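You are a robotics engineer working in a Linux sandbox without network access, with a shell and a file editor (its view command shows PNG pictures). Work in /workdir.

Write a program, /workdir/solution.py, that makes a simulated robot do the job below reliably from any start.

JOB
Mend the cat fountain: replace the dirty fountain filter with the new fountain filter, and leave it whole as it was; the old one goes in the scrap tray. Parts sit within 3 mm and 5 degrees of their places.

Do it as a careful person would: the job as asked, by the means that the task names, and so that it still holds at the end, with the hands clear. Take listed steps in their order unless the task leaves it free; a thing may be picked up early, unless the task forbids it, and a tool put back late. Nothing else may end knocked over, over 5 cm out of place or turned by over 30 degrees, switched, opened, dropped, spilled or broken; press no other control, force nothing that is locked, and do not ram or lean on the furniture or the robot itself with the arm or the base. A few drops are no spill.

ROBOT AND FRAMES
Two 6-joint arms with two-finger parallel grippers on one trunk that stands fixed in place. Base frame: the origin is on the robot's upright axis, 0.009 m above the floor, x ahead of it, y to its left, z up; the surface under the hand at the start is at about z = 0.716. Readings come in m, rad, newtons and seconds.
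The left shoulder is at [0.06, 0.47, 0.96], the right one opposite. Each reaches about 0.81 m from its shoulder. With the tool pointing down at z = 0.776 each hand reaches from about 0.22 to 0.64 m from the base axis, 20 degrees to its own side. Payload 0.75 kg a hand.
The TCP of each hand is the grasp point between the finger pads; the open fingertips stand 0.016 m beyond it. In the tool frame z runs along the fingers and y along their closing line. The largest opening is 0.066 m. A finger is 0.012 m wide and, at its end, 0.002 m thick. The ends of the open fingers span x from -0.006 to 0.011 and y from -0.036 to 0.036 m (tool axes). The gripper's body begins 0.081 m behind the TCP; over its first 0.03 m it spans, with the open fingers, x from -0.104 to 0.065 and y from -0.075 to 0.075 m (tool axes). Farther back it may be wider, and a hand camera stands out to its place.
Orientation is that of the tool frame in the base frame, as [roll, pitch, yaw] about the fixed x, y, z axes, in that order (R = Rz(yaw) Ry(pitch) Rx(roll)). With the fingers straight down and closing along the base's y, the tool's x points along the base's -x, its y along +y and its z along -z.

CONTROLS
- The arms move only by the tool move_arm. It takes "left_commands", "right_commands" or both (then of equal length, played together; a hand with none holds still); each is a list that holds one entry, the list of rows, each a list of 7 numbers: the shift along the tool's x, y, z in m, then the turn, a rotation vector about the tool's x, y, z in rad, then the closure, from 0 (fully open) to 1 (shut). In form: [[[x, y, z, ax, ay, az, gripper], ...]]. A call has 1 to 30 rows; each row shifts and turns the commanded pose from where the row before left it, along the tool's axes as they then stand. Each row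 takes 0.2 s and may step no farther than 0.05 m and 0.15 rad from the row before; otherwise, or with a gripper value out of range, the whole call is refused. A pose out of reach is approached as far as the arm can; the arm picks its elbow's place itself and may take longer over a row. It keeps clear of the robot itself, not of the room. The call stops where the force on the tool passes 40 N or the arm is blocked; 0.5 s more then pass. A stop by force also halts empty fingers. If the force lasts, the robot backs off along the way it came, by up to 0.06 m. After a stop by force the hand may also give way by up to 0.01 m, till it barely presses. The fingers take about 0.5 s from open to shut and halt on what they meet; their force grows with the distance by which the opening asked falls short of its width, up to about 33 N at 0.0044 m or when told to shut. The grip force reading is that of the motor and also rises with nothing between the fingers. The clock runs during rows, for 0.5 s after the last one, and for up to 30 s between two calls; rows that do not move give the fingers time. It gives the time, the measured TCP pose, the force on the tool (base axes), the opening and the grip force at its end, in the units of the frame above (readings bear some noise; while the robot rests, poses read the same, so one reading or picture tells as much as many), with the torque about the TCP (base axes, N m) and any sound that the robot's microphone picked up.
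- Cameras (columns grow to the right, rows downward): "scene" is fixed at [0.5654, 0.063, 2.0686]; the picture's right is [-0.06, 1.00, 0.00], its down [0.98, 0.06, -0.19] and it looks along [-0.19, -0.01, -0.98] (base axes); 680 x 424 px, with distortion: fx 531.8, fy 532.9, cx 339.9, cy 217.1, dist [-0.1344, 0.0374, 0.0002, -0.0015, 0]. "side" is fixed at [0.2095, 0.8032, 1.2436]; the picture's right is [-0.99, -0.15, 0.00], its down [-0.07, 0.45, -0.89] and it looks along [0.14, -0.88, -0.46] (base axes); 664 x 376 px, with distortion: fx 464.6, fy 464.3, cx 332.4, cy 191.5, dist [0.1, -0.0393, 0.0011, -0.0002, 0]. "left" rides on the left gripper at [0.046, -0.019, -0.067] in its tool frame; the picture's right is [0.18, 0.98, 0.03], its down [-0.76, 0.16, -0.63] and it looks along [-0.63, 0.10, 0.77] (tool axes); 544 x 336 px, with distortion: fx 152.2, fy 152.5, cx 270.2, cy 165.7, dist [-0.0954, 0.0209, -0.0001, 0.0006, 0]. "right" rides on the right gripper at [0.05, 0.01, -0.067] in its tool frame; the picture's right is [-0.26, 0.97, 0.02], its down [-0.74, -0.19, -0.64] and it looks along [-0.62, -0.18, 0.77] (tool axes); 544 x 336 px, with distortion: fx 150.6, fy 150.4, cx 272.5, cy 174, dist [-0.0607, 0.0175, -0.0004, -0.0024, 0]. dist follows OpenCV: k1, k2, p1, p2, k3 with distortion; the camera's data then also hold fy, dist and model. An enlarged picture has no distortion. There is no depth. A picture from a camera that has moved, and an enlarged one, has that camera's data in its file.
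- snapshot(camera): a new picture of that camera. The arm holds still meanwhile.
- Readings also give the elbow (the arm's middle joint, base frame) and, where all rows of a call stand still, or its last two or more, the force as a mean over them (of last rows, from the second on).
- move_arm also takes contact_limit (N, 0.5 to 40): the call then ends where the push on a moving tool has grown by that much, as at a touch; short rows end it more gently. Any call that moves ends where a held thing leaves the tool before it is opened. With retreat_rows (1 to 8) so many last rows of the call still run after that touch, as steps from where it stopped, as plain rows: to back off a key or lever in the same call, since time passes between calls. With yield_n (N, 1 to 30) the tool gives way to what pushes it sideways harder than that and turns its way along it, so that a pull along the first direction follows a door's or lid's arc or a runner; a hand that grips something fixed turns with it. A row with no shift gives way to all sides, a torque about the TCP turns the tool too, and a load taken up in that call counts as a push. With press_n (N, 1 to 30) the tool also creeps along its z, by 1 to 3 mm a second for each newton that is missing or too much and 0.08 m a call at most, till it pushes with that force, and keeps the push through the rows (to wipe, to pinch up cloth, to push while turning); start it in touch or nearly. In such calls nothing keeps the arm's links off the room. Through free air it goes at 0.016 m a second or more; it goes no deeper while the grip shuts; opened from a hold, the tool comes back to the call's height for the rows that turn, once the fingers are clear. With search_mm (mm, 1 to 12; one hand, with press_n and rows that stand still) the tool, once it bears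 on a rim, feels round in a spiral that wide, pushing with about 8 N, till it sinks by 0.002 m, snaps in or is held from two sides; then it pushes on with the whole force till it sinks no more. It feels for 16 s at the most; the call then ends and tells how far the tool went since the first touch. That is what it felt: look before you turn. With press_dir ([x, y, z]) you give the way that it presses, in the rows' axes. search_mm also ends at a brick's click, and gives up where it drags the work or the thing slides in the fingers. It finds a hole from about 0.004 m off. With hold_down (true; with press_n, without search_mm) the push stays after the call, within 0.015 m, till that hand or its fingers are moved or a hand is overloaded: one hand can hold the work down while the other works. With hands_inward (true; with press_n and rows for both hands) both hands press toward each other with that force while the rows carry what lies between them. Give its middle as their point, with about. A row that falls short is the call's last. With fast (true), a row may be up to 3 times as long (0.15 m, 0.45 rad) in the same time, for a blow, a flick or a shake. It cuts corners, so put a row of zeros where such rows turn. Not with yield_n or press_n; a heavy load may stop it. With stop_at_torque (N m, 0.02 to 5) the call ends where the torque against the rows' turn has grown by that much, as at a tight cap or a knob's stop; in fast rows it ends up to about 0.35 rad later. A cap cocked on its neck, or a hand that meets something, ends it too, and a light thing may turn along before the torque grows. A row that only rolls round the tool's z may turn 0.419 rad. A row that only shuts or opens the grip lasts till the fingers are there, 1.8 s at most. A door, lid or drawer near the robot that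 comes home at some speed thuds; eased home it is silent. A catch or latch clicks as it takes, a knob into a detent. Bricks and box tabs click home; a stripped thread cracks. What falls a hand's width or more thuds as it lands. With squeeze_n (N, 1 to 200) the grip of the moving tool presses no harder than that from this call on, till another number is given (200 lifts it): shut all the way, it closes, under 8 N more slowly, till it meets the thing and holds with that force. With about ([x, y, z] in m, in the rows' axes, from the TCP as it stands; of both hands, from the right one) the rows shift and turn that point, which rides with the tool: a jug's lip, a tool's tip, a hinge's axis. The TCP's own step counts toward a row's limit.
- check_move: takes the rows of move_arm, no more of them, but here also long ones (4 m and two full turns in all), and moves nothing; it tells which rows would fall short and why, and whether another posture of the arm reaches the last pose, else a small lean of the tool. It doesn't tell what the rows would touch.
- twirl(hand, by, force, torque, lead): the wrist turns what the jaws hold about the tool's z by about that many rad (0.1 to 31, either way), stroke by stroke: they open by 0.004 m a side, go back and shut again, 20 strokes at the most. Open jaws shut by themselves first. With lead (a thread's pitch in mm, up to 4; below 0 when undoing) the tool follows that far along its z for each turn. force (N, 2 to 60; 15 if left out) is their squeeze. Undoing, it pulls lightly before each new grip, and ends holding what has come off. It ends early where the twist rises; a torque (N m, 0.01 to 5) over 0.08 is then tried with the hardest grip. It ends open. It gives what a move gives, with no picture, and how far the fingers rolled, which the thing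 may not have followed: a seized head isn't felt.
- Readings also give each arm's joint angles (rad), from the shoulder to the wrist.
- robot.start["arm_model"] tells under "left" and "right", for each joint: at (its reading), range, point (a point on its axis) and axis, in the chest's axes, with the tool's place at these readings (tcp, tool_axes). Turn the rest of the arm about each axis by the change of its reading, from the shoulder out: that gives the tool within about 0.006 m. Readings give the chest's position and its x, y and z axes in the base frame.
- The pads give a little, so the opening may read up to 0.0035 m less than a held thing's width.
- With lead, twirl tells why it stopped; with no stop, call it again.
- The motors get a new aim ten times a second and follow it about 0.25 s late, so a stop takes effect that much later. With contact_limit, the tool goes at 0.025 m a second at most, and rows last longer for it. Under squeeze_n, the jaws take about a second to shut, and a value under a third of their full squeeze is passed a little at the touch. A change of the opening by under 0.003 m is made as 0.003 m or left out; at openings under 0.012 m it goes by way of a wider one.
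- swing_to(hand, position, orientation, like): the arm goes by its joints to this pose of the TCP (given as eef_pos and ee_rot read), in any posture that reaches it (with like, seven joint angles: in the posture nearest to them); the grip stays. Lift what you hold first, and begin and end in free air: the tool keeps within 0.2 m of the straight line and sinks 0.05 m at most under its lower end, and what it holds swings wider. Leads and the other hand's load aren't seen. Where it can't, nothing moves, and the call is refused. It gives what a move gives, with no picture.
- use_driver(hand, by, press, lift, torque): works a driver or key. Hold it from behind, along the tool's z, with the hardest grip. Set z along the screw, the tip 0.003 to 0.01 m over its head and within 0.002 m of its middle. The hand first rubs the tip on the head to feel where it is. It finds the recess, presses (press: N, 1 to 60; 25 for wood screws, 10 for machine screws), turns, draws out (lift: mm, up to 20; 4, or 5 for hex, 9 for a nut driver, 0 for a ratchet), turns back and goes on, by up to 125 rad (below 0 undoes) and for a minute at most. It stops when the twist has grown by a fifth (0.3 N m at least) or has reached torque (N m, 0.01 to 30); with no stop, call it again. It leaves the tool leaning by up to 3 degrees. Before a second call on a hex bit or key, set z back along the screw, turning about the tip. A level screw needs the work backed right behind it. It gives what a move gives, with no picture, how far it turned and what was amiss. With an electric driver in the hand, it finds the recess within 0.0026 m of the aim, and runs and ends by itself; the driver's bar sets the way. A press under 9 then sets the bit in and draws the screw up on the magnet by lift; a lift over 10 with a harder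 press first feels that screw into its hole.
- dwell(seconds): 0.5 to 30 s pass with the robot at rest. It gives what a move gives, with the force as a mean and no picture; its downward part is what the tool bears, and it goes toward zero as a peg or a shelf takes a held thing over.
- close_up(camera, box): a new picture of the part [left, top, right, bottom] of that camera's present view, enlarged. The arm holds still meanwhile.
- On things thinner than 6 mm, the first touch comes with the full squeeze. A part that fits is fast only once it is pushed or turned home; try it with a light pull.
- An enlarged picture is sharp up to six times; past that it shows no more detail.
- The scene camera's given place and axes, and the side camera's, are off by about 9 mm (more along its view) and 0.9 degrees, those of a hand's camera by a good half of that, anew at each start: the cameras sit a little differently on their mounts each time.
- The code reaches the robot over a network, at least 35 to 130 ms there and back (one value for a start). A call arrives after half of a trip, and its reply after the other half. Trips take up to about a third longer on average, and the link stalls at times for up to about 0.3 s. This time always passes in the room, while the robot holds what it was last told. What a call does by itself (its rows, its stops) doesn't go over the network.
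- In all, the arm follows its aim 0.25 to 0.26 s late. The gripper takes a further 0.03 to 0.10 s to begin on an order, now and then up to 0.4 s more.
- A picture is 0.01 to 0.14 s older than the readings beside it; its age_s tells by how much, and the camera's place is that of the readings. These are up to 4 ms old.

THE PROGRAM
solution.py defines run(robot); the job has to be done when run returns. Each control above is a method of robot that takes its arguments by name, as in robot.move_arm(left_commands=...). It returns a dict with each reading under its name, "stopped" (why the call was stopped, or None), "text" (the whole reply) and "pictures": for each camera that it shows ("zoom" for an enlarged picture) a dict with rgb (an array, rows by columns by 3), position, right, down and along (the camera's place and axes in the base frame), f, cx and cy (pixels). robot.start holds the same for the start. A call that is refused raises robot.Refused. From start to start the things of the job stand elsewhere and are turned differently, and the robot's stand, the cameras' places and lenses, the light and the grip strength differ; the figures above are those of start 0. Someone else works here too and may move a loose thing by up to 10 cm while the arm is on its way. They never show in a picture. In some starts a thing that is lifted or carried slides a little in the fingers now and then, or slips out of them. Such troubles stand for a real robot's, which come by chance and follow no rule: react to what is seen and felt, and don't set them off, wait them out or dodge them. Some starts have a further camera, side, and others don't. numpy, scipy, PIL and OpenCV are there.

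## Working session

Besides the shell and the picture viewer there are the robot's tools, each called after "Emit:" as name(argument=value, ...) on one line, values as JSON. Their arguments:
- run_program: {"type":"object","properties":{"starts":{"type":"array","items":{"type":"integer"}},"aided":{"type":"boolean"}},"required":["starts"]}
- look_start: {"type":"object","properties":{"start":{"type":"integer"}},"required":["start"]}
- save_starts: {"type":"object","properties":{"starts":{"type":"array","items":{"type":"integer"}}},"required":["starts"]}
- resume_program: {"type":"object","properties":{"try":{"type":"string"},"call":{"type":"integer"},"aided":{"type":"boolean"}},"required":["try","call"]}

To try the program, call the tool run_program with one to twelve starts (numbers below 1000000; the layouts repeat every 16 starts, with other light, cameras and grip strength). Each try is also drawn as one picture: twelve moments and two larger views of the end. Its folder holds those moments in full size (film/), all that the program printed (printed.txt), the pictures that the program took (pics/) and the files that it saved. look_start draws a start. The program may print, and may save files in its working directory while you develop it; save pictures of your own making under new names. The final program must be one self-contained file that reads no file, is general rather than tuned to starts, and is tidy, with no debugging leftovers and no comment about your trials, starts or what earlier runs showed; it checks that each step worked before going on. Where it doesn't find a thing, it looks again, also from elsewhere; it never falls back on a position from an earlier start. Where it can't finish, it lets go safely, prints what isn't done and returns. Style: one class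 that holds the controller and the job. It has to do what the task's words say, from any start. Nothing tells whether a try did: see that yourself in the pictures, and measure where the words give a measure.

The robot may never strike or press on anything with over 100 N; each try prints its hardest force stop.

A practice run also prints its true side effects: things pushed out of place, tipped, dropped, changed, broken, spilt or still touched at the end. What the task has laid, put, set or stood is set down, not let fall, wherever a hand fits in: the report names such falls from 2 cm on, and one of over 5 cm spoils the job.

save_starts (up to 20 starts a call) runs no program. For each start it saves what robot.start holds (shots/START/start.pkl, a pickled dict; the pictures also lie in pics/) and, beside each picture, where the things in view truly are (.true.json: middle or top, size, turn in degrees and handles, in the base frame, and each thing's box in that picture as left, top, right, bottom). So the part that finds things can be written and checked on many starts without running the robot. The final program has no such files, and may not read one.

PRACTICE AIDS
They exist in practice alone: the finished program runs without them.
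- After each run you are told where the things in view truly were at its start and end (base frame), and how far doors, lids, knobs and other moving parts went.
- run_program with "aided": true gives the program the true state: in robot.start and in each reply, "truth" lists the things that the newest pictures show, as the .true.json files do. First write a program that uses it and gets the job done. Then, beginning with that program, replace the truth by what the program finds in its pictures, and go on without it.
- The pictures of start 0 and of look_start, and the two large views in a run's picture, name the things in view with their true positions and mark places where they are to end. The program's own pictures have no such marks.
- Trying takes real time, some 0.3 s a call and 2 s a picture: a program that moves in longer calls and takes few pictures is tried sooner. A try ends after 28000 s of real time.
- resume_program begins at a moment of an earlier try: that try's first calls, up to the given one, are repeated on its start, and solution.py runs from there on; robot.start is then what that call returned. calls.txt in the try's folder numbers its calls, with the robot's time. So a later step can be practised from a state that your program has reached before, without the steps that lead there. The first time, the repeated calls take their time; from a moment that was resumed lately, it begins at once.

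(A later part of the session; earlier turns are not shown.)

View /tmp/sheet1026.png

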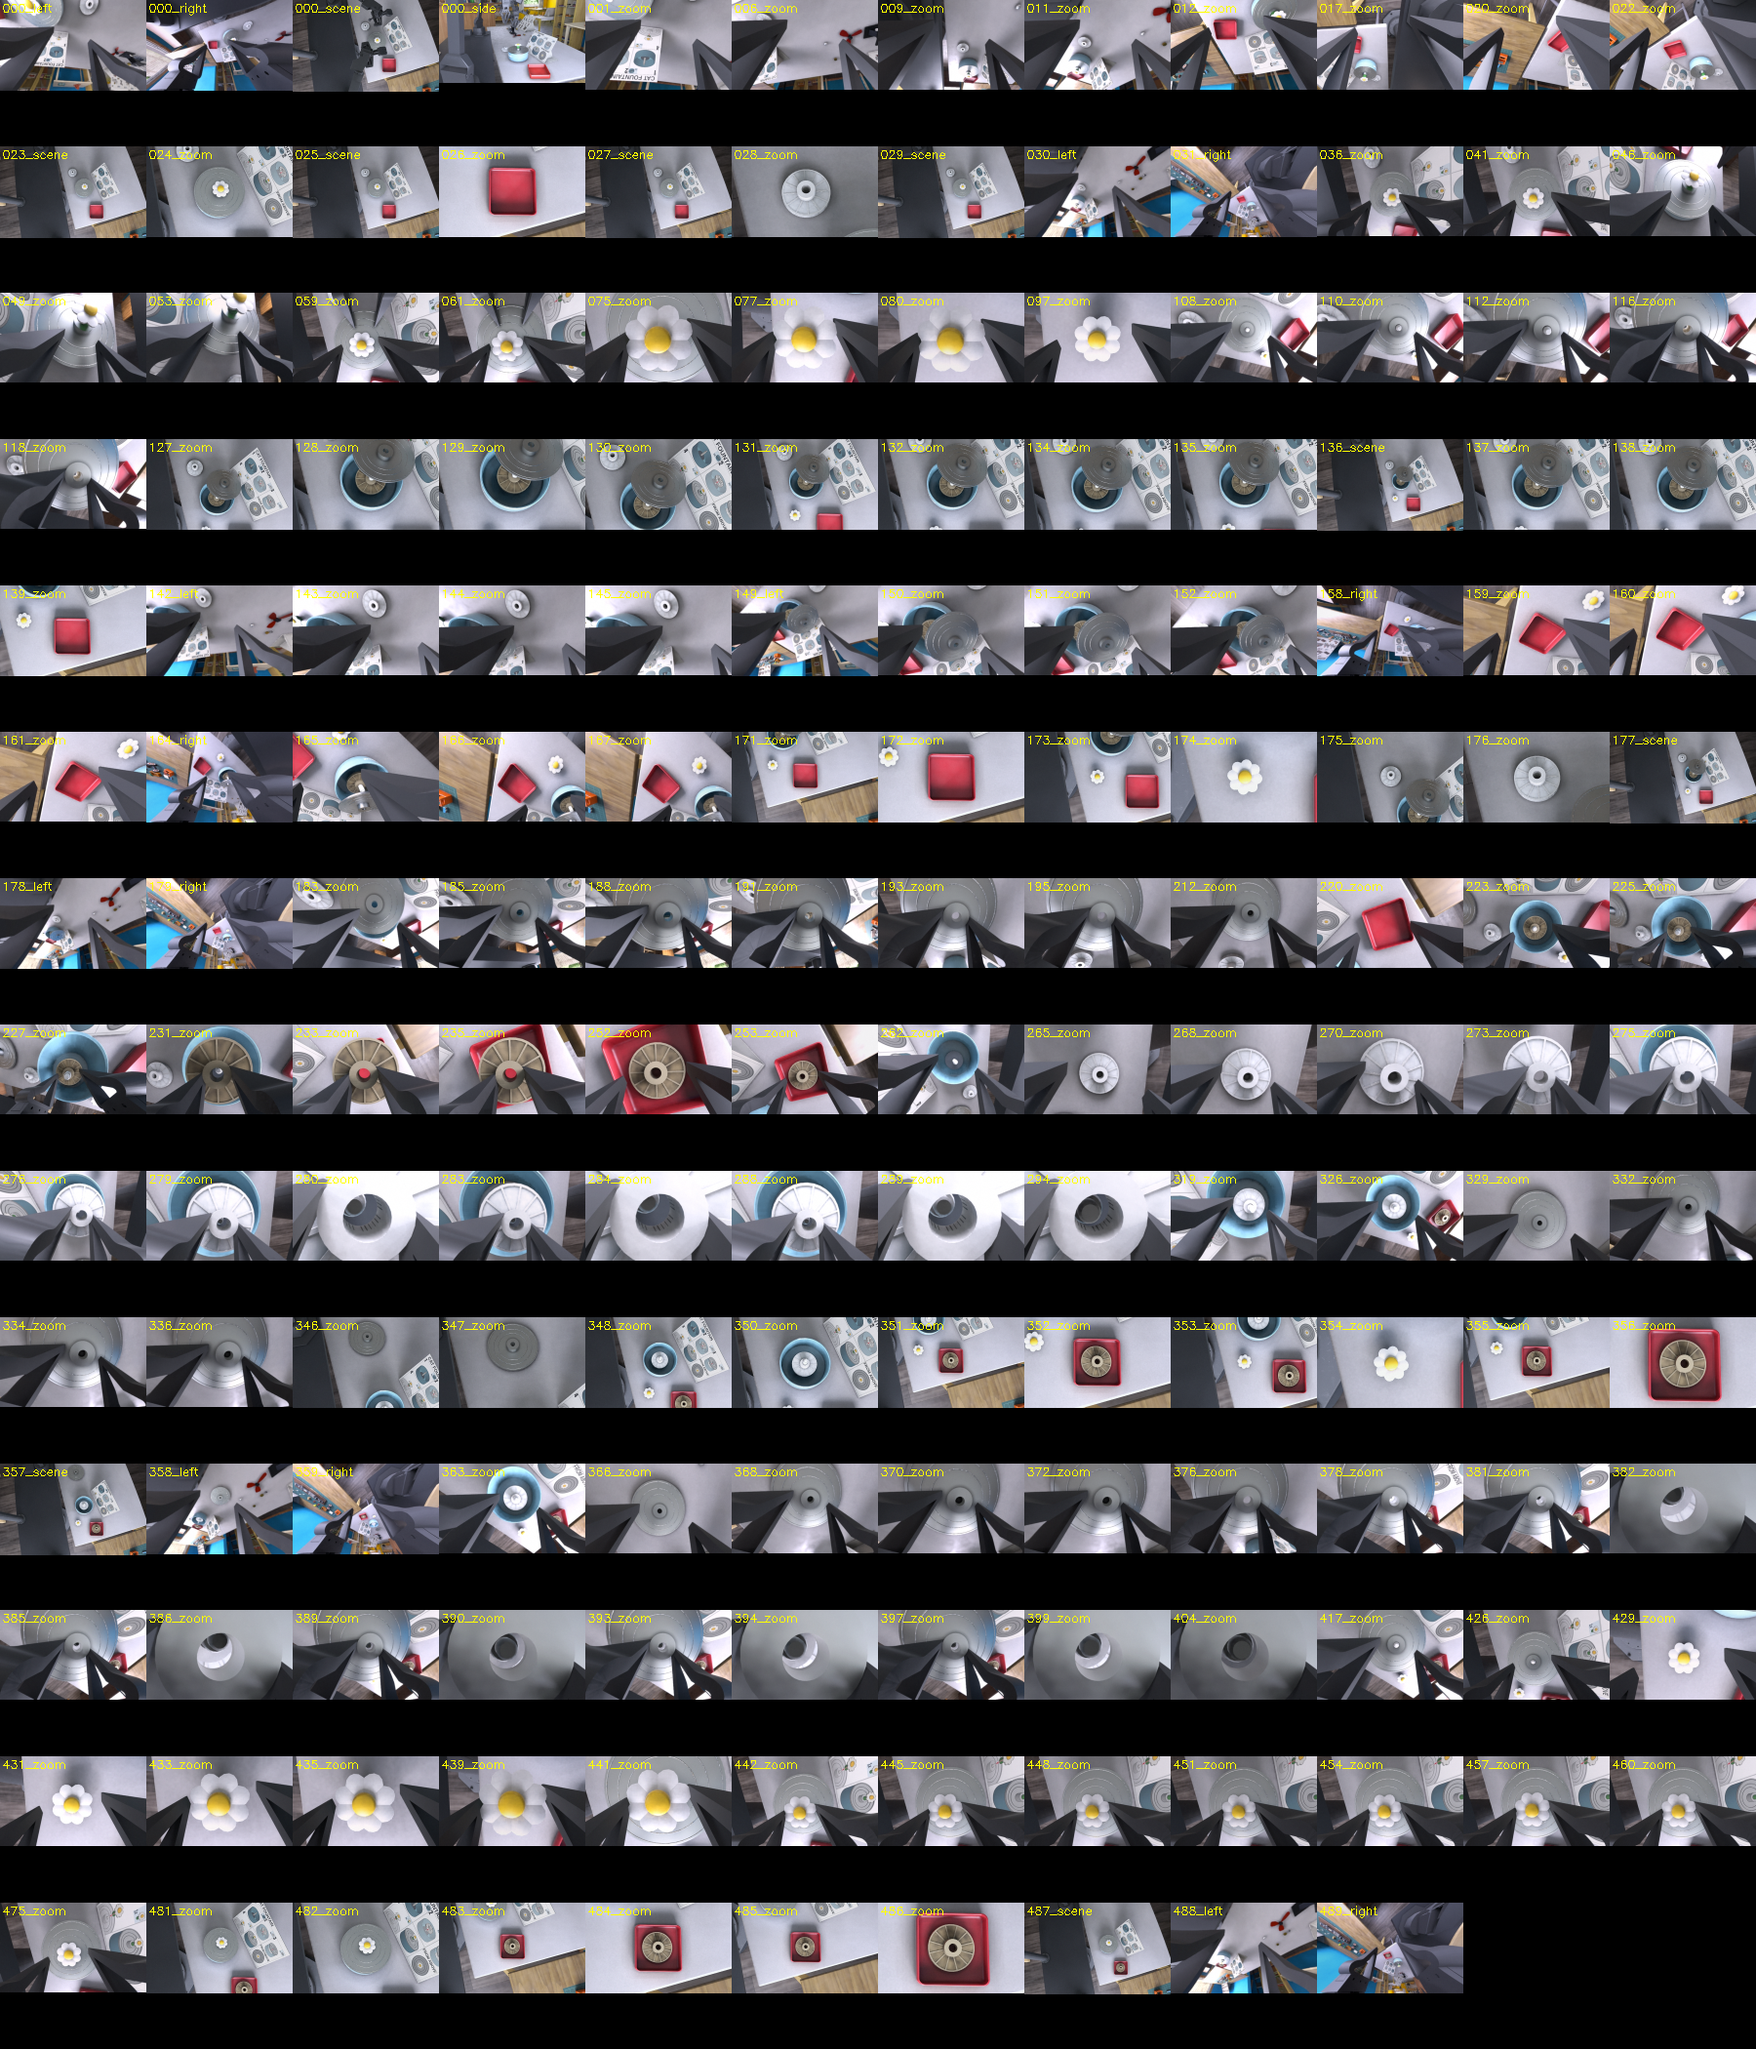

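View /workdir/runs/040_start1026/pics/366_zoom.png

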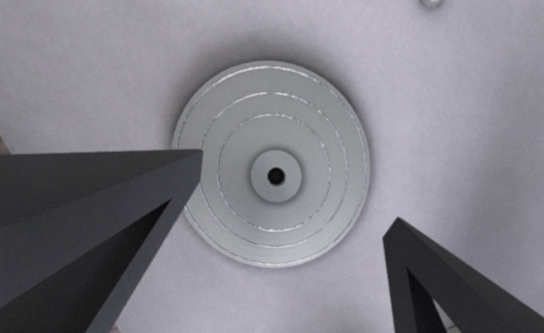

